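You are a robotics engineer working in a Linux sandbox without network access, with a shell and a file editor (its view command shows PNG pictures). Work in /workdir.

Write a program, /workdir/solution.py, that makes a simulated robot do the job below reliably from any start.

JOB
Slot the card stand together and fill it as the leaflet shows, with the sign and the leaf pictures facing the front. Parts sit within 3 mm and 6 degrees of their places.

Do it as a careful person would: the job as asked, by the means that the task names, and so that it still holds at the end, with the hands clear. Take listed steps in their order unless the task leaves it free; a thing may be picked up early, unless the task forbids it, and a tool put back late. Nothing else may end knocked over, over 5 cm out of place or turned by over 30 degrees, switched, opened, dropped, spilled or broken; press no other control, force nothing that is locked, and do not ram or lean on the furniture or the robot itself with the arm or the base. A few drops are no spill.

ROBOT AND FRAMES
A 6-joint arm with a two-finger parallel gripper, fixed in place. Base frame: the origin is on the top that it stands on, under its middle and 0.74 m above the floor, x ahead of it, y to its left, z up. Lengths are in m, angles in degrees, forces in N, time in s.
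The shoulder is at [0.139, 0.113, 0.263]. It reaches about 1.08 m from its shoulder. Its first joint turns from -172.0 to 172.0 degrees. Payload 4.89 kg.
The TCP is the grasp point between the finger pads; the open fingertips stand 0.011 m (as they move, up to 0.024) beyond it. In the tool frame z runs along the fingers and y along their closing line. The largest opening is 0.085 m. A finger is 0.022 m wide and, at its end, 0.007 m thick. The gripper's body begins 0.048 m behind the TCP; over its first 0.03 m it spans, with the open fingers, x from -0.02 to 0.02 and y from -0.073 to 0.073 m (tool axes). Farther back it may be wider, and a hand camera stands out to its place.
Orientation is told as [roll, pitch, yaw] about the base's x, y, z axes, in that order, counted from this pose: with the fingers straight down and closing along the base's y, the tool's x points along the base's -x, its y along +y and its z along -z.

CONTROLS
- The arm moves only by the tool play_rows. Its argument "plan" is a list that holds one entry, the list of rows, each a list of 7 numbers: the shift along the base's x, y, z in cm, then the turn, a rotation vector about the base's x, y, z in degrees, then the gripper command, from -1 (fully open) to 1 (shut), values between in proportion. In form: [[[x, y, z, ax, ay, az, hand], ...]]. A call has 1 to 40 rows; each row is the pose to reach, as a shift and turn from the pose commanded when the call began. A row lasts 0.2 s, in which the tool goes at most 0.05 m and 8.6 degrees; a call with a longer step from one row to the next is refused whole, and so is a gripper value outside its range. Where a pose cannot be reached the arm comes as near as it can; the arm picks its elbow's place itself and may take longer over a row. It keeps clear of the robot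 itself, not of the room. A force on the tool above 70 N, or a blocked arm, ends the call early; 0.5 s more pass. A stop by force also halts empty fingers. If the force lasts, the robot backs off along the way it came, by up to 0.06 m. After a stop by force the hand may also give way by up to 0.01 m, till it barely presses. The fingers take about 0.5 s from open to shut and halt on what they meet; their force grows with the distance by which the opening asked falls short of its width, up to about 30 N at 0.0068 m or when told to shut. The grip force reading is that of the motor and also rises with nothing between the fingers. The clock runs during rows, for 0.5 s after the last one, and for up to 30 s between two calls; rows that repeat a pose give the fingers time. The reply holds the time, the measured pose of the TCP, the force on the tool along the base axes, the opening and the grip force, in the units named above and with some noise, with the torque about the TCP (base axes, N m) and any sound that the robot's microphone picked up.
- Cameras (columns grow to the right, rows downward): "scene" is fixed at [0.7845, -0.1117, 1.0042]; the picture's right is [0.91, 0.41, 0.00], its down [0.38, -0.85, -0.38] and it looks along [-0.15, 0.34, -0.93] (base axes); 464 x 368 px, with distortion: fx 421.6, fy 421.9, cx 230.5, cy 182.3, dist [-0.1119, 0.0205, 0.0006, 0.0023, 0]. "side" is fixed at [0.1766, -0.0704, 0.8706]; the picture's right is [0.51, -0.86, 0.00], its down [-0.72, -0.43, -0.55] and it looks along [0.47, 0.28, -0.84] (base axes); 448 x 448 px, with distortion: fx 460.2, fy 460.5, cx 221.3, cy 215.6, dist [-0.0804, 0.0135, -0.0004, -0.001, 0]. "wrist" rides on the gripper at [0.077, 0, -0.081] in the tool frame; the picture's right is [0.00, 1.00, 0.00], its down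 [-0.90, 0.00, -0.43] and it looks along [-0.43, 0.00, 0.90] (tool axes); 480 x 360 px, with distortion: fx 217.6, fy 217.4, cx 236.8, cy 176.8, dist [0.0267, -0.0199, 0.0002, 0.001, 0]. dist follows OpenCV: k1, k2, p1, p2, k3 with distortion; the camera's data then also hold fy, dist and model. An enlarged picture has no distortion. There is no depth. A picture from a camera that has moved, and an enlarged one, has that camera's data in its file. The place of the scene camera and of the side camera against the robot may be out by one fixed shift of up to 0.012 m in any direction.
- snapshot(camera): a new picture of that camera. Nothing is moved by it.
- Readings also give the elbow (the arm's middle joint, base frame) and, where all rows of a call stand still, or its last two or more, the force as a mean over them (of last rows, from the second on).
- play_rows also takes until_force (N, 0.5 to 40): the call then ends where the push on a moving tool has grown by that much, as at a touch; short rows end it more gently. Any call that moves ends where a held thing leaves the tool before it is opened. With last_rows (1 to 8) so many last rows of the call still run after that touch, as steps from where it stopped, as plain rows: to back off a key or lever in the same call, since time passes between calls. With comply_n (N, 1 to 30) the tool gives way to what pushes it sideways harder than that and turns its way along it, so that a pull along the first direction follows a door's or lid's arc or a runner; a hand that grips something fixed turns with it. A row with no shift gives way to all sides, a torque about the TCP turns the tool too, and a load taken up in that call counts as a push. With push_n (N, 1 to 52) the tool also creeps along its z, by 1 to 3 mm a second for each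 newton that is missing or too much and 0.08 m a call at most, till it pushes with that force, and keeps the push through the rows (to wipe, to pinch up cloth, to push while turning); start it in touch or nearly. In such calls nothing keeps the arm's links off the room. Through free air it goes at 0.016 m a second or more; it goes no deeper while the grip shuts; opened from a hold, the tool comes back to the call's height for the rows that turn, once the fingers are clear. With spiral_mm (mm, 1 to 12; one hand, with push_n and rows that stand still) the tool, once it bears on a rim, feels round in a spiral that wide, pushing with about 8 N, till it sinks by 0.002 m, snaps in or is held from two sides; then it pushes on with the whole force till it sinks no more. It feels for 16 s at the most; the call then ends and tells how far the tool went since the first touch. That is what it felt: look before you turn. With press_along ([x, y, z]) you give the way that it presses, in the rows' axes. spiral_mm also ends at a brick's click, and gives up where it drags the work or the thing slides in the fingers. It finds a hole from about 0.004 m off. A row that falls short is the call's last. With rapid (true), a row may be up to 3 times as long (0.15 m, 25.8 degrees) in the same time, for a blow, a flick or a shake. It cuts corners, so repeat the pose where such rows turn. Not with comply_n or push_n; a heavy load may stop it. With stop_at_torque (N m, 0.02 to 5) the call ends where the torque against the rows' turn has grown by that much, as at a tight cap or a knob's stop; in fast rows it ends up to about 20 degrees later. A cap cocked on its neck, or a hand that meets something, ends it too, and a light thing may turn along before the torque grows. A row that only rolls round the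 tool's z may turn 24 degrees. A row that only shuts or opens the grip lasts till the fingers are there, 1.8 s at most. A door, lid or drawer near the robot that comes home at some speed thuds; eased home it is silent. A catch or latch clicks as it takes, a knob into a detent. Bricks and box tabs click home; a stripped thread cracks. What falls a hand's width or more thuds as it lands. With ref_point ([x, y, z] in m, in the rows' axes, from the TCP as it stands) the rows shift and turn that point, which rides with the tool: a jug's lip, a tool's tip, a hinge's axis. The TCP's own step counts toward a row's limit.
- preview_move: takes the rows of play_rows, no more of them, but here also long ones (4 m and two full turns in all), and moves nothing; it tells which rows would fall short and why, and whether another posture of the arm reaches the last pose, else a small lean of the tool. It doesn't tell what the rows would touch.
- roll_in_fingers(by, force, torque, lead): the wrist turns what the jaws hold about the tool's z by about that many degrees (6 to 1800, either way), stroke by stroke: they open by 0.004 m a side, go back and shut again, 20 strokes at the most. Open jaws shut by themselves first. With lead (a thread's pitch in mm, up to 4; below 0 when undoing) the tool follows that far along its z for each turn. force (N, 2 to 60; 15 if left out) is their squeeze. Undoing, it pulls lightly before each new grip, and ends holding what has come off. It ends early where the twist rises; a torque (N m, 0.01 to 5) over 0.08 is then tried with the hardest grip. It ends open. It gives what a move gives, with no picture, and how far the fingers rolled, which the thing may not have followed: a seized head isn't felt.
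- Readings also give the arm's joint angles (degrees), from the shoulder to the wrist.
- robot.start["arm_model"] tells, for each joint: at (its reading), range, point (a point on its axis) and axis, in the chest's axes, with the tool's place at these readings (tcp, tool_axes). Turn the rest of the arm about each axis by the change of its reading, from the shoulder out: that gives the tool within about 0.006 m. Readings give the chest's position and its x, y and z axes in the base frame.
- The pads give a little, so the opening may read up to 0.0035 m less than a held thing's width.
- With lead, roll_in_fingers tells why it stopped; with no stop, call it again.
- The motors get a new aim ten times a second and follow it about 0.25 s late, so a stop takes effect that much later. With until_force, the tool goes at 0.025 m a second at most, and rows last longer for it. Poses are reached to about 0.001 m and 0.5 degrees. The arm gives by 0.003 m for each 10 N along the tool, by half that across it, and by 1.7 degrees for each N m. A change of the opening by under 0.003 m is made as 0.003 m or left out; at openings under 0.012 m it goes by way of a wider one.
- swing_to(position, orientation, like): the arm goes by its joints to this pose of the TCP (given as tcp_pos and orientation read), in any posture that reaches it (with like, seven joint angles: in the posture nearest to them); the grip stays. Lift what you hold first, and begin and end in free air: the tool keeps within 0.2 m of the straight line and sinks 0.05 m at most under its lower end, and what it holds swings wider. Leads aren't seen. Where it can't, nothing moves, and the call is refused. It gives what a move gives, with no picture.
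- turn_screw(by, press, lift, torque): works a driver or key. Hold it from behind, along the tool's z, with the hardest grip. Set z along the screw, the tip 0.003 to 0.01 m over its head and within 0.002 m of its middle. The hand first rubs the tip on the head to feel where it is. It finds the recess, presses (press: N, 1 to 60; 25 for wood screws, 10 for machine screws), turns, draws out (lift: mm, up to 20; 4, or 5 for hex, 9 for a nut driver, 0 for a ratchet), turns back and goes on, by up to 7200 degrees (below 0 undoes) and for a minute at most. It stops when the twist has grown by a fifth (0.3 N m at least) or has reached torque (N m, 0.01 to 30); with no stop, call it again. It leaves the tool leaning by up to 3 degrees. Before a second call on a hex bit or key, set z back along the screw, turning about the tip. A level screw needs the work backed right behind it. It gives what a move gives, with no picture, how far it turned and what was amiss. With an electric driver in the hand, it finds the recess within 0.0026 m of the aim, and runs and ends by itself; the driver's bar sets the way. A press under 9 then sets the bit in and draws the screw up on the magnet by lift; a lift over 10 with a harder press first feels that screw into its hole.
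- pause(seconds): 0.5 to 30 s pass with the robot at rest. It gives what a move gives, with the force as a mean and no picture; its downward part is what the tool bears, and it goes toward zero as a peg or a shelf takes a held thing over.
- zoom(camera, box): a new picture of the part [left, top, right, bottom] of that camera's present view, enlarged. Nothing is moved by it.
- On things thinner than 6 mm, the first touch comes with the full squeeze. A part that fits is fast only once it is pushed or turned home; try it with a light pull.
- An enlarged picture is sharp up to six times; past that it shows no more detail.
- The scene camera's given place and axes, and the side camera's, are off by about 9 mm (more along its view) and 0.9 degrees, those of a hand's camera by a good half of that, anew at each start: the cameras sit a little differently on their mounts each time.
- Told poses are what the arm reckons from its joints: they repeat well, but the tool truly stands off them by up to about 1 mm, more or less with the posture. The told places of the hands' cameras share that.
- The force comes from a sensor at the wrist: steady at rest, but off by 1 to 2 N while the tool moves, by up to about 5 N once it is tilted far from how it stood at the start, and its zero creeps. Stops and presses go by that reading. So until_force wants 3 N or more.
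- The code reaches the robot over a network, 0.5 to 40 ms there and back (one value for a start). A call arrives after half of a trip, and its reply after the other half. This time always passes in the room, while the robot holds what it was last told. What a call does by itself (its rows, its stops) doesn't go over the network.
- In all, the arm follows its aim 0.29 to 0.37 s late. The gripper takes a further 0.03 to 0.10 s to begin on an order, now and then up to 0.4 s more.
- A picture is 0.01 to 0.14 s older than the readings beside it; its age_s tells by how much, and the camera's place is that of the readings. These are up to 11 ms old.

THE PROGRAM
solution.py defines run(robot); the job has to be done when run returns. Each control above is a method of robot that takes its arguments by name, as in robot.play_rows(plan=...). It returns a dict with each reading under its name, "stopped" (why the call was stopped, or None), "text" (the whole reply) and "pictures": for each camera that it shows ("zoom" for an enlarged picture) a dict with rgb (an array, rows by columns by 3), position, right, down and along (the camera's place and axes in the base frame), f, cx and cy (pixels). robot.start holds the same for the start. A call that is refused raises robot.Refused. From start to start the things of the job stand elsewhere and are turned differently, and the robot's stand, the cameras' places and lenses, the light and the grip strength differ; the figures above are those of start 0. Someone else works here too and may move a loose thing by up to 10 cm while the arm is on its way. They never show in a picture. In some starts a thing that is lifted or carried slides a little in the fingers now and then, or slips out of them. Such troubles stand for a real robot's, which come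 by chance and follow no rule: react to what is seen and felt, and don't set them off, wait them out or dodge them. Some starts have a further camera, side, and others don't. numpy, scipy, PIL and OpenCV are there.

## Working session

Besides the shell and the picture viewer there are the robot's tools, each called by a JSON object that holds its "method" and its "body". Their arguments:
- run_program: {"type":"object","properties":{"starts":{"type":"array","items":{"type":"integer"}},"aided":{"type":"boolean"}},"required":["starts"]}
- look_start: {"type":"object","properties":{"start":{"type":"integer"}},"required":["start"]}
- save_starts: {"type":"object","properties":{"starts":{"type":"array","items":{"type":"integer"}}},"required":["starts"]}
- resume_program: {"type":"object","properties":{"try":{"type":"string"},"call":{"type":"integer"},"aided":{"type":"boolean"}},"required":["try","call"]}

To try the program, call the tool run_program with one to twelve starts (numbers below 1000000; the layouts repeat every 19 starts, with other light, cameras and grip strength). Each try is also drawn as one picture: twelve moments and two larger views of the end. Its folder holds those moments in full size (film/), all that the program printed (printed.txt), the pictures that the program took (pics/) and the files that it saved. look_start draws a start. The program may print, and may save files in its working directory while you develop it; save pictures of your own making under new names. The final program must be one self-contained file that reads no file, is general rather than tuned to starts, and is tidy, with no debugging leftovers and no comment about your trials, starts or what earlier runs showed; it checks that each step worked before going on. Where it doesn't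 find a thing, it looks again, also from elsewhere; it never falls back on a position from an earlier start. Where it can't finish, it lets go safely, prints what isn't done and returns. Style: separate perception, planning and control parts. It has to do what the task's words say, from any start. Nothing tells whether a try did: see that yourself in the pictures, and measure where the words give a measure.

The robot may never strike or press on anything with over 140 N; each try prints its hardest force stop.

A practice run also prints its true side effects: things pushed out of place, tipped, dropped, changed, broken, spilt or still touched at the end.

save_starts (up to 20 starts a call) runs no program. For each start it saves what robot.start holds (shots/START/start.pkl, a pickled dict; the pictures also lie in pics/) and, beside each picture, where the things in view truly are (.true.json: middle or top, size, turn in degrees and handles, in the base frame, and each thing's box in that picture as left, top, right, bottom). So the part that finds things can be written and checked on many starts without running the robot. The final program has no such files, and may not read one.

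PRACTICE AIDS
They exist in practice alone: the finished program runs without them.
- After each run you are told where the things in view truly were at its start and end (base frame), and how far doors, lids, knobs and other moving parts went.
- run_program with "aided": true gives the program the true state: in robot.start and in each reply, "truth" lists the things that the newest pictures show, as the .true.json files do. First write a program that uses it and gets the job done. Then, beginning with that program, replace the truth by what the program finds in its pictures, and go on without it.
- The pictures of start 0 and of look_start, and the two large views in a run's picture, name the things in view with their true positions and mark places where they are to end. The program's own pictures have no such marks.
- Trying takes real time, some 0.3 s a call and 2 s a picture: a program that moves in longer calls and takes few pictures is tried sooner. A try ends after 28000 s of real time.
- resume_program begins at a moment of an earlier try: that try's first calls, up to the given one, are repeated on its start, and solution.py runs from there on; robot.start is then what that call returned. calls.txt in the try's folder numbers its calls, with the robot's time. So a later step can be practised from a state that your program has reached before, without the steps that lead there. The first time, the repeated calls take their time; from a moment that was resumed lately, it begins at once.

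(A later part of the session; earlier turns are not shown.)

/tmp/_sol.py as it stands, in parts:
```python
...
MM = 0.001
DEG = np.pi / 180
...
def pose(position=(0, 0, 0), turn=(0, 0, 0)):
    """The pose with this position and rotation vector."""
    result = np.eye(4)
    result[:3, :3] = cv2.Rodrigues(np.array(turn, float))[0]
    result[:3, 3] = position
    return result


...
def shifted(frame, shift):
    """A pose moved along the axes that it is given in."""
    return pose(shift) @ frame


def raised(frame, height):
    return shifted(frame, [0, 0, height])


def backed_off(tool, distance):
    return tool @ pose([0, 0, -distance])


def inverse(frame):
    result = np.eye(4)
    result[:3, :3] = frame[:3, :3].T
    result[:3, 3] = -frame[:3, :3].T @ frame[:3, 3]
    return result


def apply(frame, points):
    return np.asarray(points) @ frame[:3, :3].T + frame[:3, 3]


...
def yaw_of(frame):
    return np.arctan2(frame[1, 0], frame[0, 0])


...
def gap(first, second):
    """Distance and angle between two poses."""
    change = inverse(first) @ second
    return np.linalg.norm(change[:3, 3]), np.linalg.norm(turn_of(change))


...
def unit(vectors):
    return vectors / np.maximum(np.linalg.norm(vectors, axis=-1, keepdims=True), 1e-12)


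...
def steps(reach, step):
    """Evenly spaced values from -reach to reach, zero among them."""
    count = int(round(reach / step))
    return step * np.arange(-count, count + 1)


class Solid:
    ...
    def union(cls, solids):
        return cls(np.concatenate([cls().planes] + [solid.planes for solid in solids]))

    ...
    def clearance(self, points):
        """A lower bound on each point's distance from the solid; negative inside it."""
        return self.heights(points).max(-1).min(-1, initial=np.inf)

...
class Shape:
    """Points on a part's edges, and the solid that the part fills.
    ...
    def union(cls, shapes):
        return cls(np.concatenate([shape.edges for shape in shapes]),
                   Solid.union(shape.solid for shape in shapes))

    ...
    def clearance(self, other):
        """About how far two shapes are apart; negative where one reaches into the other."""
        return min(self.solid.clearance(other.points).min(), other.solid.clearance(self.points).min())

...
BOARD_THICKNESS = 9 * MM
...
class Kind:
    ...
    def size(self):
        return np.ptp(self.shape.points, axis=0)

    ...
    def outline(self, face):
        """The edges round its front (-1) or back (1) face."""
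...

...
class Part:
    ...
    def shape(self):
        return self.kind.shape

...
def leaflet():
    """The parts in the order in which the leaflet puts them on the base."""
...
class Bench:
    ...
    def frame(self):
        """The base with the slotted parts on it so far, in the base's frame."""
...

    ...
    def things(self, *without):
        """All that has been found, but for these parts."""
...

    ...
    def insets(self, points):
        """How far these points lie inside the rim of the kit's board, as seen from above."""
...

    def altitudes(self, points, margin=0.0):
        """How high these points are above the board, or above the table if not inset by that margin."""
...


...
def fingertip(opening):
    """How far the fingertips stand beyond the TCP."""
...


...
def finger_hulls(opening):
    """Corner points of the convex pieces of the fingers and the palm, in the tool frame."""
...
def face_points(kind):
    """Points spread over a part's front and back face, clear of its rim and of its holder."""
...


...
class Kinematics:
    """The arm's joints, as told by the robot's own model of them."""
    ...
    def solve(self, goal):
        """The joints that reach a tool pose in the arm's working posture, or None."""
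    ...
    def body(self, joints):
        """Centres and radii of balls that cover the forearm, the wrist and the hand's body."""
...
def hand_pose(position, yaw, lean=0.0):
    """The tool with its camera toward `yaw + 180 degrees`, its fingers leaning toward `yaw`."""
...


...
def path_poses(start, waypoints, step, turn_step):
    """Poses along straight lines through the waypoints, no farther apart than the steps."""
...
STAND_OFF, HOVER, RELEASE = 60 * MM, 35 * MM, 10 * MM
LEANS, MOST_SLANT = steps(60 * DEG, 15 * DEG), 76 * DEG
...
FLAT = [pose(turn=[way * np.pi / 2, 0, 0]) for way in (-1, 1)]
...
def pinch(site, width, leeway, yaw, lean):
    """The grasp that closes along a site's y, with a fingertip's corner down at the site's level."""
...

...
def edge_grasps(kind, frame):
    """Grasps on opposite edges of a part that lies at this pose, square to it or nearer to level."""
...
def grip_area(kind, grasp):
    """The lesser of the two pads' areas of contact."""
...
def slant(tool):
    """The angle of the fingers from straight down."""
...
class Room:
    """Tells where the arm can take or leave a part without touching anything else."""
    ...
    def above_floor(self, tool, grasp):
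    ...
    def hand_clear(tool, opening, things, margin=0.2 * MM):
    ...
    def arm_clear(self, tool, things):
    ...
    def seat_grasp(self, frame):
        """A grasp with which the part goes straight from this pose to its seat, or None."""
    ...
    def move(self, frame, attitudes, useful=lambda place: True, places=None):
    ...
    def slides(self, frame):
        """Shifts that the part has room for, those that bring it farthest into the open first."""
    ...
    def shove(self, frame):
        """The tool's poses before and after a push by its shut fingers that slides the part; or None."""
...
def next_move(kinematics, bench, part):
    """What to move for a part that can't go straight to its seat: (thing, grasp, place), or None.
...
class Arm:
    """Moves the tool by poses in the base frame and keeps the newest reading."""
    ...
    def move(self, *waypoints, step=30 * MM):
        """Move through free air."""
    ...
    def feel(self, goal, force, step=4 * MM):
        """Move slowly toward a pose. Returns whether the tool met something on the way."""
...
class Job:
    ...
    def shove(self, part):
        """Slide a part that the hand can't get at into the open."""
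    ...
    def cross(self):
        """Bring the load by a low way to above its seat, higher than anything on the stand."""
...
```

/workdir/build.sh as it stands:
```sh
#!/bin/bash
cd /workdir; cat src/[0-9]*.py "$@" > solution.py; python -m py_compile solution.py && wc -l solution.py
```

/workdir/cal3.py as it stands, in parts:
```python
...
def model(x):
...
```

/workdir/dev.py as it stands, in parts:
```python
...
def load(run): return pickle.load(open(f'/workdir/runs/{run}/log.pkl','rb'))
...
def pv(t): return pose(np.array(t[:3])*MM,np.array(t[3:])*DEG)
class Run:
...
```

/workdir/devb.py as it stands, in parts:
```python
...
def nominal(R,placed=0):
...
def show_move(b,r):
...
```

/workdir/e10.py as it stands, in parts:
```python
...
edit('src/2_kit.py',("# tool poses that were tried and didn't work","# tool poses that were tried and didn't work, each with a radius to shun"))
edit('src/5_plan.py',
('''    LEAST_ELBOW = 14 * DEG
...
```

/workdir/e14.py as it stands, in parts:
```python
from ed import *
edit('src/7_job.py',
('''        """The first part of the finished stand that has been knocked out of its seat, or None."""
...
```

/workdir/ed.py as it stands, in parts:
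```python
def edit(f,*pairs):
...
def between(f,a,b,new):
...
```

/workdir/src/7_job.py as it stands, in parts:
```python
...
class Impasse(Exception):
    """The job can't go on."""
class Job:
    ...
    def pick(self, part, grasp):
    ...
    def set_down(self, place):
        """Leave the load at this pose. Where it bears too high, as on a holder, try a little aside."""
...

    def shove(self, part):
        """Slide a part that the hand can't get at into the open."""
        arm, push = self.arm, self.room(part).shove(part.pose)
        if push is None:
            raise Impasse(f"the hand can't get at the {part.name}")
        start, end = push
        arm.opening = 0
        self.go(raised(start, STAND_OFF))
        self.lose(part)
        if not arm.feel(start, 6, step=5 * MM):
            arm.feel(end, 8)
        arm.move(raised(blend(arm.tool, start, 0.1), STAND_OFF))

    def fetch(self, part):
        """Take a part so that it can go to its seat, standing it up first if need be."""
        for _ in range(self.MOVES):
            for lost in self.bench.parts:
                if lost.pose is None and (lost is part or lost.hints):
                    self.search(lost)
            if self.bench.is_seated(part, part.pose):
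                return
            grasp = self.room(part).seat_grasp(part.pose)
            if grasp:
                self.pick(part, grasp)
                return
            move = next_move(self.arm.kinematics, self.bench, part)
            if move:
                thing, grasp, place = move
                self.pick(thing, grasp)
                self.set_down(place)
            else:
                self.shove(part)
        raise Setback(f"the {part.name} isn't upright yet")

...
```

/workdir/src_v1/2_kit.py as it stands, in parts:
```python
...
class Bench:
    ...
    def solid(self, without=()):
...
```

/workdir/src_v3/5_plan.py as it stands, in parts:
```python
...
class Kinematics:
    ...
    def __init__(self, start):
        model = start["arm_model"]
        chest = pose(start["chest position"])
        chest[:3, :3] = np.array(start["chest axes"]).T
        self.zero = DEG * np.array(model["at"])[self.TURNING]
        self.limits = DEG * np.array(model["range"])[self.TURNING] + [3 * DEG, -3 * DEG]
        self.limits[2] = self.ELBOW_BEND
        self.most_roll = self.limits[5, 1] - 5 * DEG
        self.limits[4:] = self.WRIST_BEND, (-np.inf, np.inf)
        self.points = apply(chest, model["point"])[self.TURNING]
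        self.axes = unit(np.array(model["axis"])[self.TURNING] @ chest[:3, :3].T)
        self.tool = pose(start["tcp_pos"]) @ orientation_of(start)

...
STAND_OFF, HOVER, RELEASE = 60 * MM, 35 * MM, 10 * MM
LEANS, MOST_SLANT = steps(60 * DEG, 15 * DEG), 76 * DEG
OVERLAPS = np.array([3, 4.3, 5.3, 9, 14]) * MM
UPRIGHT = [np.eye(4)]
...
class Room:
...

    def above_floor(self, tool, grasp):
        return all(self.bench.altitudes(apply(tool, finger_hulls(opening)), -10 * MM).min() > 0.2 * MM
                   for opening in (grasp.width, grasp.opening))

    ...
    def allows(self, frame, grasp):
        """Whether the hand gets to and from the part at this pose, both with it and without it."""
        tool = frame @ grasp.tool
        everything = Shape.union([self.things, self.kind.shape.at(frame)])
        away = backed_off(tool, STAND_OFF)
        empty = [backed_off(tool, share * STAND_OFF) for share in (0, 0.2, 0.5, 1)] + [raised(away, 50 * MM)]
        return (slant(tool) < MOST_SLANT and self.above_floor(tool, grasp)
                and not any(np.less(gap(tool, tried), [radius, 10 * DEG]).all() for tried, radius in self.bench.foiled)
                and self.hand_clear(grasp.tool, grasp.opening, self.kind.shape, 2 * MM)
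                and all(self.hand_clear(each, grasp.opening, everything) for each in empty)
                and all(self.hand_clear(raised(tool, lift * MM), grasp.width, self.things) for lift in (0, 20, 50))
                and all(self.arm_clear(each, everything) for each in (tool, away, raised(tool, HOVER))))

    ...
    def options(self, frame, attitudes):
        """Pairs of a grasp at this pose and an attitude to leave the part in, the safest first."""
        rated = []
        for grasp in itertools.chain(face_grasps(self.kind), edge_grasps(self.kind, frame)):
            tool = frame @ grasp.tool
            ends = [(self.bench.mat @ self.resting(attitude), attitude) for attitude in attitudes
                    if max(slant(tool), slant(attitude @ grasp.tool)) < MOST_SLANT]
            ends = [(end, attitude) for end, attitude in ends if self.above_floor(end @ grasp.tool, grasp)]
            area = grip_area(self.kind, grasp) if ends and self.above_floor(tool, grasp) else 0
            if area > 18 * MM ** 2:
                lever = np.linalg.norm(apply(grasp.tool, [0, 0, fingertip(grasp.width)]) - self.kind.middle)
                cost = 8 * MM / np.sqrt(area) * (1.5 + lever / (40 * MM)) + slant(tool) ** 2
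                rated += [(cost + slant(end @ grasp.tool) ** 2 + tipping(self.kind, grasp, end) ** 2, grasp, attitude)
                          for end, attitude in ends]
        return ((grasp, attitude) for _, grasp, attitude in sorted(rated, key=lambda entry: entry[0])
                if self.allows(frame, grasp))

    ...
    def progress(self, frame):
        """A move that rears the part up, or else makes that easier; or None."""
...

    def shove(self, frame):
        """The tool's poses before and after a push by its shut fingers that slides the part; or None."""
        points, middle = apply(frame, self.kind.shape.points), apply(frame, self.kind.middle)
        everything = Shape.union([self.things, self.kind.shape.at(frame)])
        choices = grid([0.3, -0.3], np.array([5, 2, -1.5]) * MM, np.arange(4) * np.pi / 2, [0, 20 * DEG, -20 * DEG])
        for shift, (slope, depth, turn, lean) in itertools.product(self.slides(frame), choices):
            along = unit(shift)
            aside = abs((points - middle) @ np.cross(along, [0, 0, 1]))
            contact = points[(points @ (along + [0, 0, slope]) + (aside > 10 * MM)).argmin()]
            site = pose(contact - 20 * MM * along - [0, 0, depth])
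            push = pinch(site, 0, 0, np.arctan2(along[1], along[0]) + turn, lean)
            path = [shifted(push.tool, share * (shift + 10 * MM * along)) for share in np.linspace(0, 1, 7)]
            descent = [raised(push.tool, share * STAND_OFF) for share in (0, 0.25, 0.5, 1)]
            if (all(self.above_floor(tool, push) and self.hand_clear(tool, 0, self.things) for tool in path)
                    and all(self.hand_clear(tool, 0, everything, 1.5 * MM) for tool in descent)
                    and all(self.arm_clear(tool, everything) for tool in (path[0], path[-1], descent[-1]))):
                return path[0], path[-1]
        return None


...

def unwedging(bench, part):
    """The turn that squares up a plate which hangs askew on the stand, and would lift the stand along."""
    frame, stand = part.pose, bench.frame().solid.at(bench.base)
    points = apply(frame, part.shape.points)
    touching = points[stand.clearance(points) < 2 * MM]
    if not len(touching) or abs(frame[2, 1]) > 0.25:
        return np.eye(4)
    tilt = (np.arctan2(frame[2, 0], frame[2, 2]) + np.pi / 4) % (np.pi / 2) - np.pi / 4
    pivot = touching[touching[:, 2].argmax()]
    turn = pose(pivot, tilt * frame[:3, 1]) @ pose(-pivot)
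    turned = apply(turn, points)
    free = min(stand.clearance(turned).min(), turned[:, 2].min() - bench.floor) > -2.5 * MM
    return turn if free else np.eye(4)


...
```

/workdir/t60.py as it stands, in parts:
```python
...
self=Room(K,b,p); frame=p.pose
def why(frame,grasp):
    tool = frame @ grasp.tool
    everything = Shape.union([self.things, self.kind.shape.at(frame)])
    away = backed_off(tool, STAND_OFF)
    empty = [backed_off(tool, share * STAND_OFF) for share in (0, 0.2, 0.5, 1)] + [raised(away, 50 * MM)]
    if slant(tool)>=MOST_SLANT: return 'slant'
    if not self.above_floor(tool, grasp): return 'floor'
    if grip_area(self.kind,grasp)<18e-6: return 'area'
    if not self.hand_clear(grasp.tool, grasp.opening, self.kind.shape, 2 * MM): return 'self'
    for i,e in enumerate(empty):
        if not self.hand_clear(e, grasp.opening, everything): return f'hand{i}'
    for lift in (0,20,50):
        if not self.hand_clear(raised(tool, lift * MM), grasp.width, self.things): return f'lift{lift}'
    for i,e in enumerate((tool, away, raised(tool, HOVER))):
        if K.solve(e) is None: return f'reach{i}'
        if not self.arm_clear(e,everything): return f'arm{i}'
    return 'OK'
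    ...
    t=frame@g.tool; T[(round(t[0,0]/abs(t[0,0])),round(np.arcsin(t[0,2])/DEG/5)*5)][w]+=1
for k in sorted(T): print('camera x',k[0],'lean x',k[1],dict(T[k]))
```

```bash
cd /workdir && cat > sim.py <<'EOF'
from devb import *
import sys
from scipy.optimize import linprog
R=Run('032_start72'); K=Kinematics(R.L[0][2])
LAY={'a':pv([760,230,9,0,0,0]),'b':pv([710,225,9,0,0,0]),'c':pv([660,230,9,0,0,0]),'d':pv([630,-320,9,0,0,-45]),'e':pv([764,214,9,0,0,-1]),'f':pv([760,217,9,0,0,2])}
def bench(lay,placed):
    R.base=LAY[lay]; return nominal(R,placed)[0]
def drop_flat(b,p,frame):
    """rest pose of a flat part let down at this level pose, None where it would lie on something tall"""
    k=p.kind; th=b.things(p); frame=frame.copy()
    pts=apply(frame,k.outline(1).points); mid=apply(frame,k.middle)
    inner=apply(frame,face_points(k)[0][::3])
    P=np.vstack([pts,inner]); zs=np.arange(0,0.2,0.001)
    H=np.full(len(P),b.floor)-BOARD_THICKNESS*(b.insets(P)<0)
    for z in zs[:45:1]:
        Q=P.copy(); Q[:,2]=b.floor+z; H=np.where(th.solid.clearance(Q)<0,b.floor+z+0.001,H)
    if H.max()>b.floor+0.036: return None
    for z in zs[45::8]:
        Q=P.copy(); Q[:,2]=b.floor+z
        if (th.solid.clearance(Q)<0.004).any(): return None
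    A=np.c_[np.ones(len(P)),P[:,:2]-mid[:2]]
    z,sx,sy=linprog([1,0,0],A_ub=-A,b_ub=-H,bounds=[(None,None)]*3).x
    n=unit(np.array([-sx,-sy,1.])); t=np.cross([0,0,1],n); t=unit(t)*np.arcsin(np.linalg.norm(t))
    return pose([mid[0],mid[1],z+k.size[1]/2/n[2]],t)@pose(-mid)@frame
def sample(lay,idx,seed):
    rng=np.random.default_rng([idx,seed]); b=bench(lay,idx); p=b.parts[idx]; k=p.kind
    for _ in range(200):
        s=rng.random(); a=p.pose; e=b.base@p.seat
        at=pose(a[:3,3]+s*(e[:3,3]-a[:3,3])+np.r_[rng.normal(0,0.015,2),0],[0,0,yaw_of(a)+rng.normal(0,14*DEG)])
        T=drop_flat(b,p,at@FLAT[rng.integers(2)])
        if T is not None: p.pose=T; return b,p
def flatten(k,frame):
    n=frame[:3,1]*np.sign(frame[2,1]); t=np.cross(n,[0,0,1]); m=apply(frame,k.middle)
    return pose(m,unit(t)*np.arcsin(min(1,np.linalg.norm(t))))@pose(-m)@frame
def play(b,p,most=6):
    out=[]
    for n in range(most):
        if Room(K,b,p).seat_grasp(p.pose): out.append('READY'); break
        r=next_move(K,b,p)
        if r is None:
            s=Room(K,b,p).shove(p.pose)
            if s is None: out.append('NONE'); break
            d=(s[-1]-s[0])[:3,3]*[1,1,0]; d=d-unit(d)*0.01; out.append('shove%+.0f%+.0f'%tuple((inverse(b.base)[:3,:3]@d*1000)[:2]))
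            T=shifted(p.pose,d); F=drop_flat(b,p,flatten(p.kind,T)) if abs(T[2,1])>0.7 else None; p.pose=T if F is None else F; continue
        s=show_move(b,r); out.append(f'{"" if r[0] is p else s[0][:7]+":"}{s[1][0]}{s[3]}/{s[4]}a{s[5]}@{s[6][0]:.0f},{s[6][1]:.0f}{"EFU"[abs(s[7]).argmax()]}')
        r[0].pose=r[2]
    else: out.append('LONG')
    return out
def case(c):
    lay,idx,seed=c.split(','); b,p=sample(lay,int(idx),int(seed)); t=time.time()
    T=inverse(b.base)@p.pose
    head=f'{c} {(apply(T,p.kind.middle)*1000).round().astype(int)} up{T[2,:3].round(1)} y{yaw_of(T)/DEG:.0f}'
    print(head,' '.join(play(b,p)),f'{time.time()-t:.0f}s',flush=True)
if __name__=='__main__':
    for c in sys.argv[1:]: case(c)
EOF
export OMP_NUM_THREADS=1 OPENBLAS_NUM_THREADS=1
A=$(for s in 0 1 2 3 4 5 6 7 8 9; do for i in 7 8; do echo -n "e,$i,$s "; done; done); B=$(for s in 0 1 2 3 4 5 6 7 8 9; do for i in 9 10; do echo -n "e,$i,$s "; done; done)
(timeout 1500 python sim.py $A > s1.txt 2>&1 &  timeout 1500 python sim.py $B > s2.txt 2>&1; wait); cat s1.txt s2.txt
```

```text
Still running in the background as job /tmp/bash_jobs.1000/45fe2728a3c1 (pid 8761).
```

```bash
cd /workdir; cat /tmp/bash_jobs.1000/45fe2728a3c1/rc 2>/dev/null; cat s1.txt s2.txt
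```

```text
e,7,0 [277 -67  21] up[ 0.  -0.9 -0.3] y15 e24/15a47@-156,84F e45/45a176@-204,84E READY 34s
e,8,0 [150  60  23] up[-0.1 -1.  -0.2] y21 shove+20+20 e11/11a56@-164,-132F e27/60a166@-204,84E READY 114s
e,7,1 [ 280 -113   23] up[-0.   0.9 -0.4] y-10 e36/30a81@-156,84F e45/45a176@-236,-60E READY 40s
e,8,1 [133  16  32] up[-0.1  1.  -0. ] y4 shove+0-56 shove+59+24 green c:f0/0a351@-188,60U e20/75a126@148,-44E f15/75a306@-180,-132U READY 139s
e,7,2 [222 -31   7] up[ 0. -1.  0.] y-5 NONE 22s
e,8,2 [151   5   8] up[0. 1. 0.] y-2 shove-59+24 NONE 56s
e,7,3 [240 -19   7] up[ 0. -1.  0.] y2 NONE 29s
e,8,3 [135  42  32] up[-0.1 -1.   0. ] y2 shove-0-64 NONE 62s
e,7,4 [284 -57   8] up[ 0. -1.  0.] y4 green c:f0/0a351@-188,60U e30/60a166@-236,-60E READY 26s
e,8,4 [178  68  20] up[-0.1 -1.  -0.1] y3 shove+45-45 e9/75a126@-132,-108E f45/45a292@-100,-124U READY 74s
e,7,5 [ 293 -127   20] up[ 0.   1.  -0.3] y-13 e23/75a47@-172,-108E f45/45a292@-148,-132U READY 15s
e,8,5 [183  77  17] up[ 0.  -1.  -0.2] y-18 e20/75a124@-132,-108E f45/45a292@-100,-124U READY 23s
e,7,6 [139 -17   8] up[ 0. -1.  0.] y0 NONE 18s
e,8,6 [148  11  22] up[-0.1  1.  -0.3] y-13 e16/0a263@-164,84F e45/45a162@188,-28E f30/60a331@-188,60U READY 18s
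e,7,7 [ 286 -133    8] up[0. 1. 0.] y-6 green c:f0/0a351@-188,60U e30/60a166@260,-28E f30/60a331@-100,-124U READY 29s
e,8,7 [152  79  17] up[ 0.  -1.  -0.2] y-14 e20/75a126@-132,-108E f45/45a292@-100,-124U READY 12s
e,7,8 [152 -19   8] up[ 0. -1.  0.] y2 NONE 29s
e,8,8 [130   2  32] up[-0.1  1.   0. ] y-5 shove+0+64 e20/75a47@-172,-108E f45/45a292@-148,-132U READY 68s
e,7,9 [280 -28   7] up[ 0. -1.  0.] y-3 purple :f30/30a281@-100,-124U e30/60a25@-236,44E READY 30s
e,9,0 [ 141 -104   26] up[0. 1. 0.] y3 e15/75a126@148,-44E f15/75a306@-180,-132U READY 10s
e,10,0 [280  12  22] up[ 0.   1.  -0.3] y6 e24/75a124@260,-28E f30/60a331@-148,-132U READY 12s
e,9,1 [129 -24  24] up[-0.3 -1.   0. ] y3 e1/15a47@-148,-132F e45/45a176@204,-36E f30/60a281@-180,-132U READY 23s
e,10,1 [261  27  22] up[0.3 1.  0. ] y5 e15/0a176@-148,-132F e45/45a176@-236,-60E f45/45a292@-188,60U READY 26s
e,9,2 [ 124 -132   17] up[ 0.   1.  -0.2] y-20 e32/60a81@-236,-60E READY 7s
e,10,2 [206  94   8] up[ 0. -1.  0.] y4 NONE 26s
e,9,3 [117 -92  32] up[-0.   1.  -0.1] y22 e44/45a176@-236,-60E READY 8s
e,10,3 [166  41  26] up[ 0. -1.  0.] y15 shove+24-59 NONE 53s
e,9,4 [160 -59  20] up[ 0.2 -1.  -0. ] y-10 e5/75a225@-132,-108E f45/45a292@-188,60U READY 12s
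e,10,4 [207   9  18] up[-0.1  1.  -0.2] y7 e15/75a225@-172,-108E f45/45a292@-148,-132U READY 11s
e,9,5 [ 130 -124   17] up[0.2 1.  0. ] y-12 e24/75a225@-172,-108E f45/45a292@-148,-132U READY 17s
e,10,5 [226 -12  17] up[-0.2  1.  -0. ] y-9 e6/75a225@-172,-108E f45/45a292@-148,-132U READY 12s
e,9,6 [147 -20   8] up[ 0. -1.  0.] y-7 NONE 21s
e,10,6 [168  68  20] up[ 0.  -1.  -0.3] y5 e23/15a126@-148,-132F e45/45a176@204,-36E f30/60a281@-180,-132U READY 31s
e,9,7 [135 -77  24] up[0.  0.9 0.4] y-0 f68/0a146@-188,60U READY 3s
e,10,7 [140  18  26] up[ 0.   0.9 -0.4] y14 e22/0a263@-164,84F e45/45a162@188,-28E f30/60a331@-188,60U READY 30s
e,9,8 [106 -87  34] up[-0.1  1.  -0.1] y12 e11/75a225@-172,-108E f45/45a292@-148,-132U READY 11s
e,10,8 [182  91  17] up[-0.1 -1.  -0.2] y23 e15/15a225@-148,-132F e45/45a176@204,-36E f30/60a281@-180,-132U READY 31s
e,9,9 [166 -29   8] up[ 0. -1.  0.] y-6 shove-33+14 NONE 44s
e,10,9 [209  56  22] up[-0.2 -1.   0. ] y7 shove-0+20 shove+45-45 e14/0a176@-148,-132F e45/45a176@204,-36E f30/60a281@-180,-132U READY 120s
```

```bash
cd /workdir && cat > t62.py <<'EOF'
from sim import *
import collections
def why(self,frame,grasp):
    tool = frame @ grasp.tool
    everything = Shape.union([self.things, self.kind.shape.at(frame)])
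    away = backed_off(tool, STAND_OFF)
    empty = [backed_off(tool, share * STAND_OFF) for share in (0, 0.2, 0.5, 1)] + [raised(away, 50 * MM)]
    if slant(tool)>=MOST_SLANT: return 'slant'
    if not self.above_floor(tool, grasp): return 'floor'
    if grip_area(self.kind,grasp)<18e-6: return 'area'
    if not self.hand_clear(grasp.tool, grasp.opening, self.kind.shape, 2 * MM): return 'self'
    for i,e in enumerate(empty):
        if not self.hand_clear(e, grasp.opening, everything): return f'hand{i}'
    for lift in (0,20,50):
        if not self.hand_clear(raised(tool, lift * MM), grasp.width, self.things): return f'lift{lift}'
    for i,e in enumerate((tool, away, raised(tool, HOVER))):
        if K.solve(e) is None: return f'reach{i}'
        if not self.arm_clear(e,everything): return f'arm{i}'
    return 'OK'
for c in sys.argv[1:]:
    lay,idx,seed=c.split(','); b,p=sample(lay,int(idx),int(seed)); self=Room(K,b,p); frame=p.pose
    print(c,(apply(inverse(b.base)@p.pose,p.kind.middle)*1000).round(),'slides',[(s*1000).round()[:2].tolist() for s in self.slides(frame)])
    T=collections.defaultdict(collections.Counter)
    for g in edge_grasps(p.kind,frame):
        w=why(self,frame,g)
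        if w in('area','floor','slant') : continue
        t=frame@g.tool; T[(round(t[0,0]/abs(t[0,0])),round(np.arcsin(t[0,2])/DEG/15)*15)][w]+=1
    for k in sorted(T):
        if k[1]>=0: print('   camera x',k[0],'lean x',k[1],dict(T[k]))
print('reach (x of TCP at z=.04,y=.2) by lean:')
for yaw in (0,90,-90,150):
    print(yaw,[(l,max([x for x in np.arange(.8,1.3,.005) if K.solve(pose([x,.2,.04])@pose(turn=[0,-l*DEG,0])@hand_pose([0,0,0],yaw*DEG)) is not None],default=0).round(3)) for l in (0,5,10,15,20,30,45,60)])
EOF
python t62.py e,7,2 e,7,3 e,7,6 e,10,2 e,9,6 2>&1 | sed 's/np.float64//g'
```

```text
e,7,2 [222. -31.   7.] slides [[64.0, -1.0], [-64.0, 1.0], [41.0, 16.0], [-22.0, -9.0], [-26.0, 11.0]]
   camera x -1 lean x 0 {'hand0': 60}
   camera x -1 lean x 15 {'hand0': 46}
   camera x -1 lean x 30 {'hand0': 34}
   camera x -1 lean x 45 {'hand0': 34}
   camera x -1 lean x 60 {'hand0': 33}
   camera x 1 lean x 0 {'hand0': 60}
   camera x 1 lean x 15 {'hand0': 46}
   camera x 1 lean x 30 {'hand0': 34}
   camera x 1 lean x 45 {'hand0': 34}
   camera x 1 lean x 60 {'hand0': 33}
e,7,3 [240. -19.   7.] slides [[-64.0, 1.0], [-48.0, -19.0], [48.0, -21.0], [64.0, -1.0], [19.0, -20.0], [-17.0, -17.0], [7.0, -19.0], [-0.0, -16.0], [-6.0, -15.0]]
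   camera x -1 lean x 0 {'hand0': 60}
   camera x -1 lean x 15 {'hand0': 46}
   camera x -1 lean x 30 {'hand0': 34}
   camera x -1 lean x 45 {'hand0': 34}
   camera x -1 lean x 60 {'hand0': 33}
   camera x 1 lean x 0 {'hand0': 60}
   camera x 1 lean x 15 {'hand0': 46}
   camera x 1 lean x 30 {'hand0': 34}
   camera x 1 lean x 45 {'hand0': 34}
   camera x 1 lean x 60 {'hand0': 33}
e,7,6 [139. -17.   8.] slides [[59.0, -26.0], [64.0, -1.0], [19.0, -20.0], [7.0, -19.0], [-0.0, -20.0], [-8.0, -18.0], [-12.0, -11.0]]
   camera x -1 lean x 0 {'hand0': 60}
   camera x -1 lean x 15 {'hand0': 46}
   camera x -1 lean x 30 {'hand0': 34}
   camera x -1 lean x 45 {'hand0': 34}
   camera x -1 lean x 60 {'hand0': 33}
   camera x 1 lean x 0 {'hand0': 60}
   camera x 1 lean x 15 {'hand0': 46}
   camera x 1 lean x 30 {'hand0': 34}
   camera x 1 lean x 45 {'hand0': 34}
   camera x 1 lean x 60 {'hand0': 33}
e,10,2 [206.  94.   8.] slides [[64.0, -1.0], [-64.0, 1.0]]
   camera x -1 lean x 0 {'hand0': 30, 'reach0': 30}
   camera x -1 lean x 15 {'hand0': 22, 'arm0': 12, 'reach0': 12}
   camera x -1 lean x 30 {'hand0': 18, 'arm0': 16}
   camera x -1 lean x 45 {'hand0': 20, 'arm0': 14}
   camera x -1 lean x 60 {'hand0': 23, 'hand4': 1, 'arm0': 9}
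   camera x 1 lean x 0 {'hand0': 30, 'reach0': 30}
   camera x 1 lean x 15 {'hand0': 22, 'reach0': 24}
   camera x 1 lean x 30 {'hand0': 18, 'reach0': 16}
   camera x 1 lean x 45 {'hand0': 20, 'reach0': 14}
   camera x 1 lean x 60 {'hand0': 23, 'hand4': 1, 'reach0': 9}
e,9,6 [147. -20.   8.] slides [[48.0, -21.0], [64.0, -1.0], [14.0, -14.0], [-12.0, -11.0]]
   camera x -1 lean x 0 {'hand0': 50, 'arm0': 10}
   camera x -1 lean x 15 {'hand0': 45, 'hand3': 1}
   camera x -1 lean x 30 {'hand0': 34}
   camera x -1 lean x 45 {'hand0': 34}
   camera x -1 lean x 60 {'hand0': 33}
   camera x 1 lean x 0 {'hand0': 50, 'reach0': 10}
   camera x 1 lean x 15 {'hand0': 45, 'hand3': 1}
   camera x 1 lean x 30 {'hand0': 34}
   camera x 1 lean x 45 {'hand0': 34}
   camera x 1 lean x 60 {'hand0': 33}
reach (x of TCP at z=.04,y=.2) by lean:
0 [(0, (0.955)), (5, (0.975)), (10, (0.995)), (15, (1.015)), (20, (1.03)), (30, (1.06)), (45, (1.09)), (60, (1.09))]
90 [(0, (0.955)), (5, (0.975)), (10, (0.995)), (15, (1.015)), (20, (1.03)), (30, (1.06)), (45, (1.09)), (60, (1.09))]
-90 [(0, (0.955)), (5, (0.975)), (10, (0.995)), (15, (1.015)), (20, (1.03)), (30, (1.06)), (45, (1.09)), (60, (1.09))]
150 [(0, (0.955)), (5, (0.975)), (10, (0.995)), (15, (1.015)), (20, (1.03)), (30, (1.06)), (45, (1.09)), (60, (1.09))]
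```

```bash
cd /workdir && grep -l "SHOVE" runs/*/trace.txt | tr '\n' ' '; cat > t63.py <<'EOF'
from sim import *
b,p=sample('e',10,2); self=Room(K,b,p); frame=p.pose; seen=set()
everything = Shape.union([self.things, self.kind.shape.at(frame)])
for g in edge_grasps(p.kind,frame):
    t=frame@g.tool
    if not self.above_floor(t,g) or grip_area(p.kind,g)<18e-6 or t[0,0]>0 or not self.hand_clear(t,g.opening,everything): continue
    j=K.solve(t)
    if j is None: continue
    c,r=K.body(j); rel=apply(inverse(b.base),c)*1000
    a=everything.solid.clearance(c)-r; l=self.leaflet.clearance(c)-r; f=c[:,2]-b.floor-.025-r
    key=(round(np.arcsin(t[0,2])/DEG),round(apply(inverse(b.base),t[:3,3])[0]*100))
    if key in seen: continue
    seen.add(key); print(key,'things %.0f'%(a.min()*1000),a.argmin(),len(a),rel[a.argmin()].round(),'leaflet %.0f'%(l.min()*1000),rel[l.argmin()].round(),'floor %.0f'%(f.min()*1000))
EOF
python t63.py; python - <<'EOF'
import json,glob
for f in sorted(glob.glob('/workdir/shots/*/pics/*scene.true.json'))[:19]:
    T=json.load(open(f)); T=T if isinstance(T,list) else T.get('things',T)
    for x in T:
        if x['name'] in('card stand leaflet','stand base'): print(f.split('/')[3],x['name'],{k:v for k,v in x.items() if k not in('name','box')})
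EOF
```

```text
runs/022_start39/trace.txt runs/022_start41/trace.txt runs/022_start42/trace.txt runs/027_start46/trace.txt runs/028_start52/trace.txt runs/032_start72/trace.txt (15, 20) things 1 25 40 [ 50.  70. 233.] leaflet 60 [182.  92. 109.] floor 46
(30, 20) things -45 21 41 [  6.  19. 187.] leaflet 59 [159.  91. 101.] floor 17
(15, 21) things 1 25 41 [ 59.  71. 233.] leaflet 59 [191.  93. 109.] floor 46
(30, 21) things -45 21 40 [ 15.  19. 187.] leaflet 58 [168.  91. 101.] floor 17
(45, 21) things -50 21 41 [-22.  18. 128.] leaflet 55 [147.  90.  87.] floor -15
(60, 21) things -46 20 41 [-36.  -4.  61.] leaflet 47 [83. 86.  1.] floor -48
(15, 22) things 2 25 40 [ 68.  71. 233.] leaflet 58 [201.  94. 109.] floor 46
(30, 22) things -45 21 40 [ 24.  20. 187.] leaflet 57 [177.  92. 101.] floor 17
(45, 22) things -50 21 41 [-13.  19. 128.] leaflet 55 [156.  91.  87.] floor -15
(30, 23) things -45 21 41 [ 33.  21. 187.] leaflet 57 [186.  93. 101.] floor 17
(45, 23) things -50 21 40 [ -4.  20. 128.] leaflet 54 [166.  91.  87.] floor -15
(60, 22) things -45 23 41 [-35.  69.  61.] leaflet 46 [101.  87.   1.] floor -48
(30, 24) things -45 21 40 [ 42.  22. 187.] leaflet 56 [195.  93. 101.] floor 17
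(60, 23) things -43 18 40 [  2. -49.  61.] leaflet 45 [111.  87.   1.] floor -48
(30, 25) things -45 21 40 [ 51.  22. 187.] leaflet 56 [204.  94. 101.] floor 17
(45, 24) things -48 21 41 [ 14.  21. 128.] leaflet 53 [184.  93.  87.] floor -15
(60, 24) things -46 24 40 [-36.  68.  55.] leaflet 45 [120.  88.   1.] floor -48
0 stand base {'centre': [0.66, 0.231, 0.024], 'size': [0.16, 0.163, 0.03], 'yaw': 0.0, 'tilt': 0, 'foot_top_z': [0.009, 0.039]}
1 stand base {'centre': [0.76, 0.231, 0.024], 'size': [0.16, 0.163, 0.03], 'yaw': 0.0, 'tilt': 0, 'foot_top_z': [0.009, 0.039]}
10 stand base {'centre': [0.763, 0.22, 0.024], 'size': [0.16, 0.163, 0.03], 'yaw': -1.0, 'tilt': 0, 'foot_top_z': [0.009, 0.039]}
11 stand base {'centre': [0.625, -0.324, 0.024], 'size': [0.16, 0.163, 0.03], 'yaw': -44.0, 'tilt': 0, 'foot_top_z': [0.009, 0.039]}
11 card stand leaflet {'centre': [0.787, -0.065, 0.133], 'size': [0.42, 0.193, 0.265], 'yaw': -34.0, 'tilt': 0, 'foot_top_z': [0.0, 0.265]}
12 stand base {'centre': [0.76, 0.23, 0.024], 'size': [0.16, 0.163, 0.03], 'yaw': 0.0, 'tilt': 0, 'foot_top_z': [0.009, 0.039]}
12 card stand leaflet {'centre': [0.761, 0.518, 0.133], 'size': [0.42, 0.193, 0.265], 'yaw': -1.0, 'tilt': 0, 'foot_top_z': [0.0, 0.265]}
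13 stand base {'centre': [0.761, 0.22, 0.024], 'size': [0.16, 0.163, 0.03], 'yaw': 0.0, 'tilt': 0, 'foot_top_z': [0.009, 0.039]}
14 stand base {'centre': [0.76, 0.217, 0.024], 'size': [0.16, 0.163, 0.03], 'yaw': 1.0, 'tilt': 0, 'foot_top_z': [0.009, 0.039]}
15 stand base {'centre': [0.764, 0.214, 0.024], 'size': [0.16, 0.163, 0.03], 'yaw': -1.0, 'tilt': 0, 'foot_top_z': [0.009, 0.039]}
16 stand base {'centre': [0.76, 0.231, 0.024], 'size': [0.16, 0.163, 0.03], 'yaw': 0.0, 'tilt': 0, 'foot_top_z': [0.009, 0.039]}
17 stand base {'centre': [0.76, 0.231, 0.024], 'size': [0.16, 0.163, 0.03], 'yaw': 0.0, 'tilt': 0, 'foot_top_z': [0.009, 0.039]}
18 stand base {'centre': [0.76, 0.231, 0.024], 'size': [0.16, 0.163, 0.03], 'yaw': 0.0, 'tilt': 0, 'foot_top_z': [0.009, 0.039]}
2 stand base {'centre': [0.76, 0.23, 0.024], 'size': [0.16, 0.163, 0.03], 'yaw': 0.0, 'tilt': 0, 'foot_top_z': [0.009, 0.039]}
3 stand base {'centre': [0.76, 0.23, 0.024], 'size': [0.16, 0.163, 0.03], 'yaw': 0.0, 'tilt': 0, 'foot_top_z': [0.009, 0.039]}
4 stand base {'centre': [0.71, 0.23, 0.024], 'size': [0.16, 0.163, 0.03], 'yaw': 0.0, 'tilt': 0, 'foot_top_z': [0.009, 0.039]}
5 stand base {'centre': [0.63, -0.322, 0.024], 'size': [0.16, 0.163, 0.03], 'yaw': -45.0, 'tilt': 0, 'foot_top_z': [0.009, 0.039]}
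5 card stand leaflet {'centre': [0.76, -0.035, 0.133], 'size': [0.42, 0.193, 0.265], 'yaw': -37.0, 'tilt': 0, 'foot_top_z': [0.0, 0.265]}
6 stand base {'centre': [0.624, -0.316, 0.024], 'size': [0.16, 0.163, 0.03], 'yaw': -44.0, 'tilt': 0, 'foot_top_z': [0.009, 0.039]}
7 stand base {'centre': [0.636, -0.311, 0.024], 'size': [0.16, 0.163, 0.03], 'yaw': -45.0, 'tilt': 0, 'foot_top_z': [0.009, 0.039]}
8 stand base {'centre': [0.76, 0.23, 0.024], 'size': [0.16, 0.163, 0.03], 'yaw': 0.0, 'tilt': 0, 'foot_top_z': [0.009, 0.039]}
9 stand base {'centre': [0.76, 0.23, 0.024], 'size': [0.16, 0.163, 0.03], 'yaw': 0.0, 'tilt': 0, 'foot_top_z': [0.009, 0.039]}
```

```bash
cd /workdir && tail -3 runs/032_start72/calls.txt | cut -c1-200; cat > x2.py <<'EOF'

def run(robot):
    np.set_printoptions(precision=4,suppress=True)
    arm=Arm.__new__(Arm); arm.robot=robot; arm.reading=robot.pause(seconds=0.5); arm.opening=0
    def show(t):
        r=arm.reading; z=robot.zoom(camera='wrist',box=[60,40,420,310])
        print(t,r['tcp_pos'],r['force'],r['stopped'],[(x['centre'],x['yaw'],x['tilt']) for x in z['truth'] if 'yellow card' in x['name']])
    g=pinch(pose([0.950,0.296,0.009+0.0215]),0,0,0,10*DEG).tool
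    arm.move(raised(arm.tool,0.05),raised(g,0.3),raised(g,0.03)); show('above')
    arm.feel(raised(g,-0.012),4); show('touch')
    for force,d in ((3,[0.02,0,0]),(6,[0.02,0,0]),(6,[-0.02,0,0]),(10,[0,0.02,0])):
        poses=path_poses(arm.tool,[shifted(arm.tool,d)],3*MM,3*DEG)
        arm.play(poses+poses[-1:],push_n=force); show(f'drag {force}')
    arm.move(raised(arm.tool,0.04)); show('off')
EOF
./build.sh x2.py
```

```text
225 403.1 s play_rows
226 403.1 s zoom
227 439.5 s play_rows
2264 solution.py
```

{"method": "resume_program", "body": {"try": "032_start72", "call": 226, "aided": true}}

```text
start 72: the program ran to its end; ended at 431 s after 16 calls; force stops 0; side effects: none; picture: runs/033_start72/film.png
truly, at the start (base frame, m): stand base middle [0.764, 0.214, 0.024], turned -1.0 degrees; stepped side middle [0.629, 0.194, 0.075], turned -1.0 degrees; stepped side middle [0.574, 0.195, 0.075], turned -1.0 degrees; sign rail middle [0.466, 0.072, 0.039], turned -1.0 degrees; plain rail middle [0.467, 0.132, 0.039], turned -1.0 degrees; plain rail middle [0.469, 0.192, 0.039], turned -1.0 degrees; plain rail middle [0.47, 0.252, 0.039], turned -1.0 degrees; plain rail middle [0.471, 0.312, 0.039], turned -1.0 degrees; red card box middle [1.067, 0.114, 0.048], turned -1.0 degrees; yellow card box middle [0.93, 0.247, 0.048], turned -1.0 degrees; green card box middle [0.927, 0.117, 0.048], turned -1.0 degrees; purple card box middle [1.07, 0.244, 0.048], turned -1.0 degrees; felt pad middle [0.237, 0.177, 0.024], turned 0.0 degrees; red leaf blotter middle [0.237, 0.275, 0.024], turned 0.0 degrees; green leaf blotter middle [0.237, 0.373, 0.024], turned 0.0 degrees; wing nut middle [0.108, 0.18, 0.019], turned 90.0 degrees
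truly, at the end (base frame, m): stand base middle [0.764, 0.213, 0.024], turned -1.0 degrees; stepped side middle [0.8, 0.22, 0.094], turned -1.0 degrees; stepped side middle [0.728, 0.221, 0.094], turned -1.0 degrees; sign rail middle [0.763, 0.167, 0.07], turned -1.0 degrees; plain rail middle [0.764, 0.193, 0.09], turned -1.0 degrees; plain rail middle [0.764, 0.22, 0.11], turned -1.0 degrees; plain rail middle [0.765, 0.246, 0.13], turned -1.0 degrees; plain rail middle [0.766, 0.272, 0.15], turned -1.0 degrees; red card box middle [0.763, 0.18, 0.119], turned -2.0 degrees; yellow card box middle [0.915, 0.287, 0.025], turned 1.0 degrees; green card box middle [0.927, 0.117, 0.048], turned -1.0 degrees; purple card box middle [1.07, 0.244, 0.048], turned -1.0 degrees; card stand leaflet middle [0.865, 0.494, 0.133], turned -1.0 degrees; grey project board middle [0.764, 0.19, 0.014], turned -1.0 degrees
above [0.915, 0.3152, 0.3195] [0.0, 0.8, -0.2] None [([0.914, 0.286, 0.025], 2.0, 103)]
touch [0.945, 0.2967, 0.0564] [-0.5, 0.6, 1.5] stopped in row 29: the force on the tool changed by as much as was asked; the commanded pose now lies on the row's line, as far along as the tool got [([0.914, 0.286, 0.025], 2.0, 103)]
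drag 3 [0.9645, 0.2966, 0.0563] [-1.6, 1.3, 2.5] None [([0.915, 0.286, 0.025], 2.0, 102)]
drag 6 [0.9783, 0.2959, 0.055] [-0.6, 0.6, 3.7] None [([0.918, 0.289, 0.035], -2.0, 100)]
drag 6 [0.9609, 0.2962, 0.0562] [5.3, 2.2, 8.5] None [([0.915, 0.287, 0.025], 1.0, 102)]
drag 10 [0.9599, 0.3151, 0.0522] [-1.5, -2.7, 8.0] None [([0.915, 0.287, 0.025], 1.0, 103)]
off [0.9595, 0.3164, 0.0879] [0.3, 0.6, 0.0] None [([0.915, 0.287, 0.025], 1.0, 103)]
```

```bash
cd /workdir && cat > e15.py <<'EOF'
from ed import *
edit('src/5_plan.py',
('self.most_roll = self.limits[5, 1] - 5 * DEG','self.most_roll = DEG * (model["range"][-1][1] - 1.5)'),
('LEANS, MOST_SLANT = steps(60 * DEG, 15 * DEG), 76 * DEG','''LEANS, MOST_SLANT = np.array([0, 8, -8, 15, -15, 22, -22, 30, -30, 45, -45, 60, -60]) * DEG, 76 * DEG
POKES = [pose(turn=[roll, -lean, 0]) @ hand_pose([0, 0, 0], yaw)
         for roll, lean in DEG * np.array([(0, 0), (0, 12), (0, -12), (20, 0), (-20, 0), (0, 24), (0, 36), (0, 48)])
         for yaw in np.arange(0, 360, 30) * DEG]'''))
between('src/5_plan.py','    def shove(self, frame):','def unwedging(','''    def push(self, frame, shift):
        """The tool's poses before and after its shut fingers slide the part by that much, or None."""
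        points, middle, along = apply(frame, self.kind.shape.points), apply(frame, self.kind.middle), unit(shift)
        aside = abs((points - middle) @ np.cross(along, [0, 0, 1]))
        everything = Shape.union([self.things, self.kind.shape.at(frame)])
        for depth, slope, poke in itertools.product(np.array([5, 2, -1.5]) * MM, (0.3, -0.3), POKES):
            contact = points[(points @ (along + [0, 0, slope]) + (aside > 10 * MM)).argmin()]
            tool = self.bench.mat @ poke
            tip = np.append(apply(tool, [0, 0, fingertip(0)])[:2], apply(tool, finger_hulls(0))[..., 2].min())
            start = shifted(tool, contact - 20 * MM * along - [0, 0, depth] - tip)
            path = [shifted(start, share * (shift + 10 * MM * along)) for share in np.linspace(0, 1, 7)]
            descent = [raised(start, share * STAND_OFF) for share in (0, 0.25, 0.5, 1)]
            if (all(self.hand_clear(tool, 0, everything, 1.5 * MM) for tool in descent)
                    and all(self.above_floor(tool, 0) and self.hand_clear(tool, 0, self.things) for tool in path)
                    and all(self.arm_clear(tool, everything) for tool in (path[0], path[-1], descent[-1]))):
                return path[0], path[-1]
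        return None

    def shove(self, frame):
        """A push after which the part can be grasped, or else one that brings it into the open; or None."""
        fallback = None
        for shift in self.slides(frame):
            push = self.push(frame, shift)
            if push and any(self.options(shifted(frame, shift), FLAT)):
                return push
            fallback = fallback or push
        return fallback


def neighbours(bench, part, within):
    """The loose parts that are this close to a part, the nearest first."""
    shape = part.shape.at(part.pose)
    gaps = {other: shape.clearance(other.shape.at(other.pose)) for other in bench.parts
            if other is not part and other not in bench.placed and other.pose is not None}
    return sorted((other for other in gaps if gaps[other] < within), key=gaps.get)


def clearing_move(kinematics, bench, part, others):
    """A move that takes one of these other parts well away from a part: (thing, grasp, place), or None."""
    for other in others:
        room = Room(kinematics, bench, other)
        move = room.move(other.pose, UPRIGHT + FLAT, lambda place: gap(place, part.pose)[0] > 0.2)
        if move:
            return other, *move
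    return None


def next_move(kinematics, bench, part):
    """What to move for a part that can't go straight to its seat: (thing, grasp, place), or None.

    The thing is the part itself if the hand can get at it, or else the neighbour that is in the way.
    """
    def hinders(other):
        freed = Room(kinematics, bench, part, other)
        return freed.seat_grasp(part.pose) or freed.progress(part.pose)

    move = Room(kinematics, bench, part).progress(part.pose)
    if move:
        return part, *move
    return clearing_move(kinematics, bench, part, filter(hinders, neighbours(bench, part, 60 * MM)[:2]))


''')
edit('src/5_plan.py',
('''    def above_floor(self, tool, grasp):
        return all(self.bench.altitudes(apply(tool, finger_hulls(opening)), -10 * MM).min() > 0.2 * MM
                   for opening in (grasp.width, grasp.opening))''','''    def above_floor(self, tool, *openings):
        return all(self.bench.altitudes(apply(tool, finger_hulls(opening)), -10 * MM).min() > 0.2 * MM
                   for opening in openings)'''),
('slant(tool) < MOST_SLANT and self.above_floor(tool, grasp)','slant(tool) < MOST_SLANT and self.above_floor(tool, grasp.width, grasp.opening)'),
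('self.above_floor(end @ grasp.tool, grasp)]','self.above_floor(end @ grasp.tool, grasp.width)]'),
('if ends and self.above_floor(tool, grasp) else 0','if ends and self.above_floor(tool, grasp.width) else 0'))
edit('src/7_job.py',
('''    def shove(self, part):
        """Slide a part that the hand can't get at into the open."""
        arm, push = self.arm, self.room(part).shove(part.pose)
        if push is None:
            raise Impasse(f"the hand can't get at the {part.name}")
        start, end = push
        arm.opening = 0
''','''    def shove(self, part, start, end):
        """Slide a part with the shut fingers."""
        arm = self.arm
        arm.opening = 0
'''),
('''            move = next_move(self.arm.kinematics, self.bench, part)
            if move:
                thing, grasp, place = move
                self.pick(thing, grasp)
                self.set_down(place)
            else:
                self.shove(part)
''','''            self.improve(part)
'''),
('''    def fetch(self, part):''','''    def improve(self, part):
        """Bring a part one step nearer to being ready: move it, shove it, or make room round it."""
        kinematics, bench = self.arm.kinematics, self.bench
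        move = next_move(kinematics, bench, part)
        push = None if move else self.room(part).shove(part.pose)
        if push:
            self.shove(part, *push)
            return
        move = move or clearing_move(kinematics, bench, part, neighbours(bench, part, 0.1))
        if move is None:
            raise Impasse(f"the hand can't get at the {part.name}")
        thing, grasp, place = move
        self.pick(thing, grasp)
        self.set_down(place)

    def fetch(self, part):'''))
edit('sim.py',('''            if s is None: out.append('NONE'); break
''','''            r=None if s else clearing_move(K,b,p,neighbours(b,p,0.1))
            if s is None and r is None: out.append('NONE'); break
        if r is None:
'''),('most=6','most=9'))
EOF
python e15.py; sed -i 's/self.above_floor(tool, grasp)/self.above_floor(tool, grasp.width, grasp.opening)/; s/self.above_floor(t,g)/self.above_floor(t,g.width,g.opening)/' t60.py t62.py t63.py
export OMP_NUM_THREADS=1 OPENBLAS_NUM_THREADS=1
(timeout 1500 python sim.py e,7,2 e,8,2 e,7,3 e,8,3 e,7,6 > s1.txt 2>&1 &  (timeout 1500 python sim.py e,7,8 e,10,2 e,10,3 e,9,6 e,9,9; python t50.py 032_start72) > s2.txt 2>&1; wait); cat s1.txt s2.txt
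```

```text
e,7,2 [222 -31   7] up[ 0. -1.  0.] y-5 shove+64-0 purple :f30/30a281@-100,-124U e22/68a22@-156,76E f15/75a306@-236,-60U READY 77s
e,8,2 [151   5   8] up[0. 1. 0.] y-2 e8/8a248@-164,84F e45/45a162@188,-28E f30/60a331@-188,60U READY 16s
e,7,3 [240 -19   7] up[ 0. -1.  0.] y2 shove+64-0 purple :f30/30a281@-100,-124U yellow :f0/0a351@-188,60U e22/68a99@-236,-60E READY 108s
e,8,3 [135  42  32] up[-0.1 -1.   0. ] y2 e2/8a248@-164,84F e45/45a162@204,-36E f30/60a281@-180,-132U READY 37s
e,7,6 [139 -17   8] up[ 0. -1.  0.] y0 yellow :f0/0a351@-188,60U shove+8-18 shove-16-0 green c:f0/0a351@-100,-124U e1/75a47@-212,-100E READY 171s
e,7,8 [152 -19   8] up[ 0. -1.  0.] y2 shove-20+0 yellow :f0/0a351@-188,60U e16/0a32@-148,-132F e45/45a176@204,-36E f45/45a292@-180,-132U READY 66s
e,10,2 [206  94   8] up[ 0. -1.  0.] y4 NONE 42s
e,10,3 [166  41  26] up[ 0. -1.  0.] y15 e0/0a263@-164,84F e45/45a162@204,-36E f30/60a281@-180,-132U READY 22s
e,9,6 [147 -20   8] up[ 0. -1.  0.] y-7 e15/15a225@-164,84F e45/45a162@204,-36E f30/60a281@-180,-132U READY 17s
e,9,9 [166 -29   8] up[ 0. -1.  0.] y-6 e8/8a97@-156,84F e45/45a176@-204,84E READY 35s
032_start72 226 yellow card box [149.  76.  16.] [-0.  -1.  -0.2] e15/8a146@-148,-131F e45/45a176@204,-35E f30/60a281@-180,-131U READY 31s
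```

```bash
cd /workdir && export OMP_NUM_THREADS=1 OPENBLAS_NUM_THREADS=1
A=$(for s in $(seq 10 24); do for i in 7 8; do echo -n "a,$i,$s "; done; done; for s in $(seq 0 7); do for i in 0 2 4; do echo -n "a,$i,$s "; done; done); B=$(for s in $(seq 10 24); do for i in 9 10; do echo -n "a,$i,$s "; done; done; for s in $(seq 0 7); do for i in 1 3 6; do echo -n "a,$i,$s "; done; done)
(timeout 5000 python sim.py $A > s1.txt 2>&1 &  timeout 5000 python sim.py $B > s2.txt 2>&1; wait); cat s1.txt s2.txt | wc -l
```

```text
Still running in the background as job /tmp/bash_jobs.1000/f3a25b08ea7c (pid 9017).
```

```bash
cd /workdir && cat s1.txt s2.txt | wc -l; grep -h "NONE\|LONG\|Error" s1.txt s2.txt | cut -c1-260
```

```text
81
a,8,14 [144  70   8] up[ 0. -1.  0.] y10 purple :f30/30a281@-100,-124U NONE 132s
a,10,11 [186  72  21] up[ 0.2 -1.  -0.1] y-53 NONE 80s
a,10,12 [252  66  20] up[ 0.2 -1.  -0. ] y-7 NONE 65s
a,10,18 [305  95   8] up[ 0. -1.  0.] y2 NONE 37s
```

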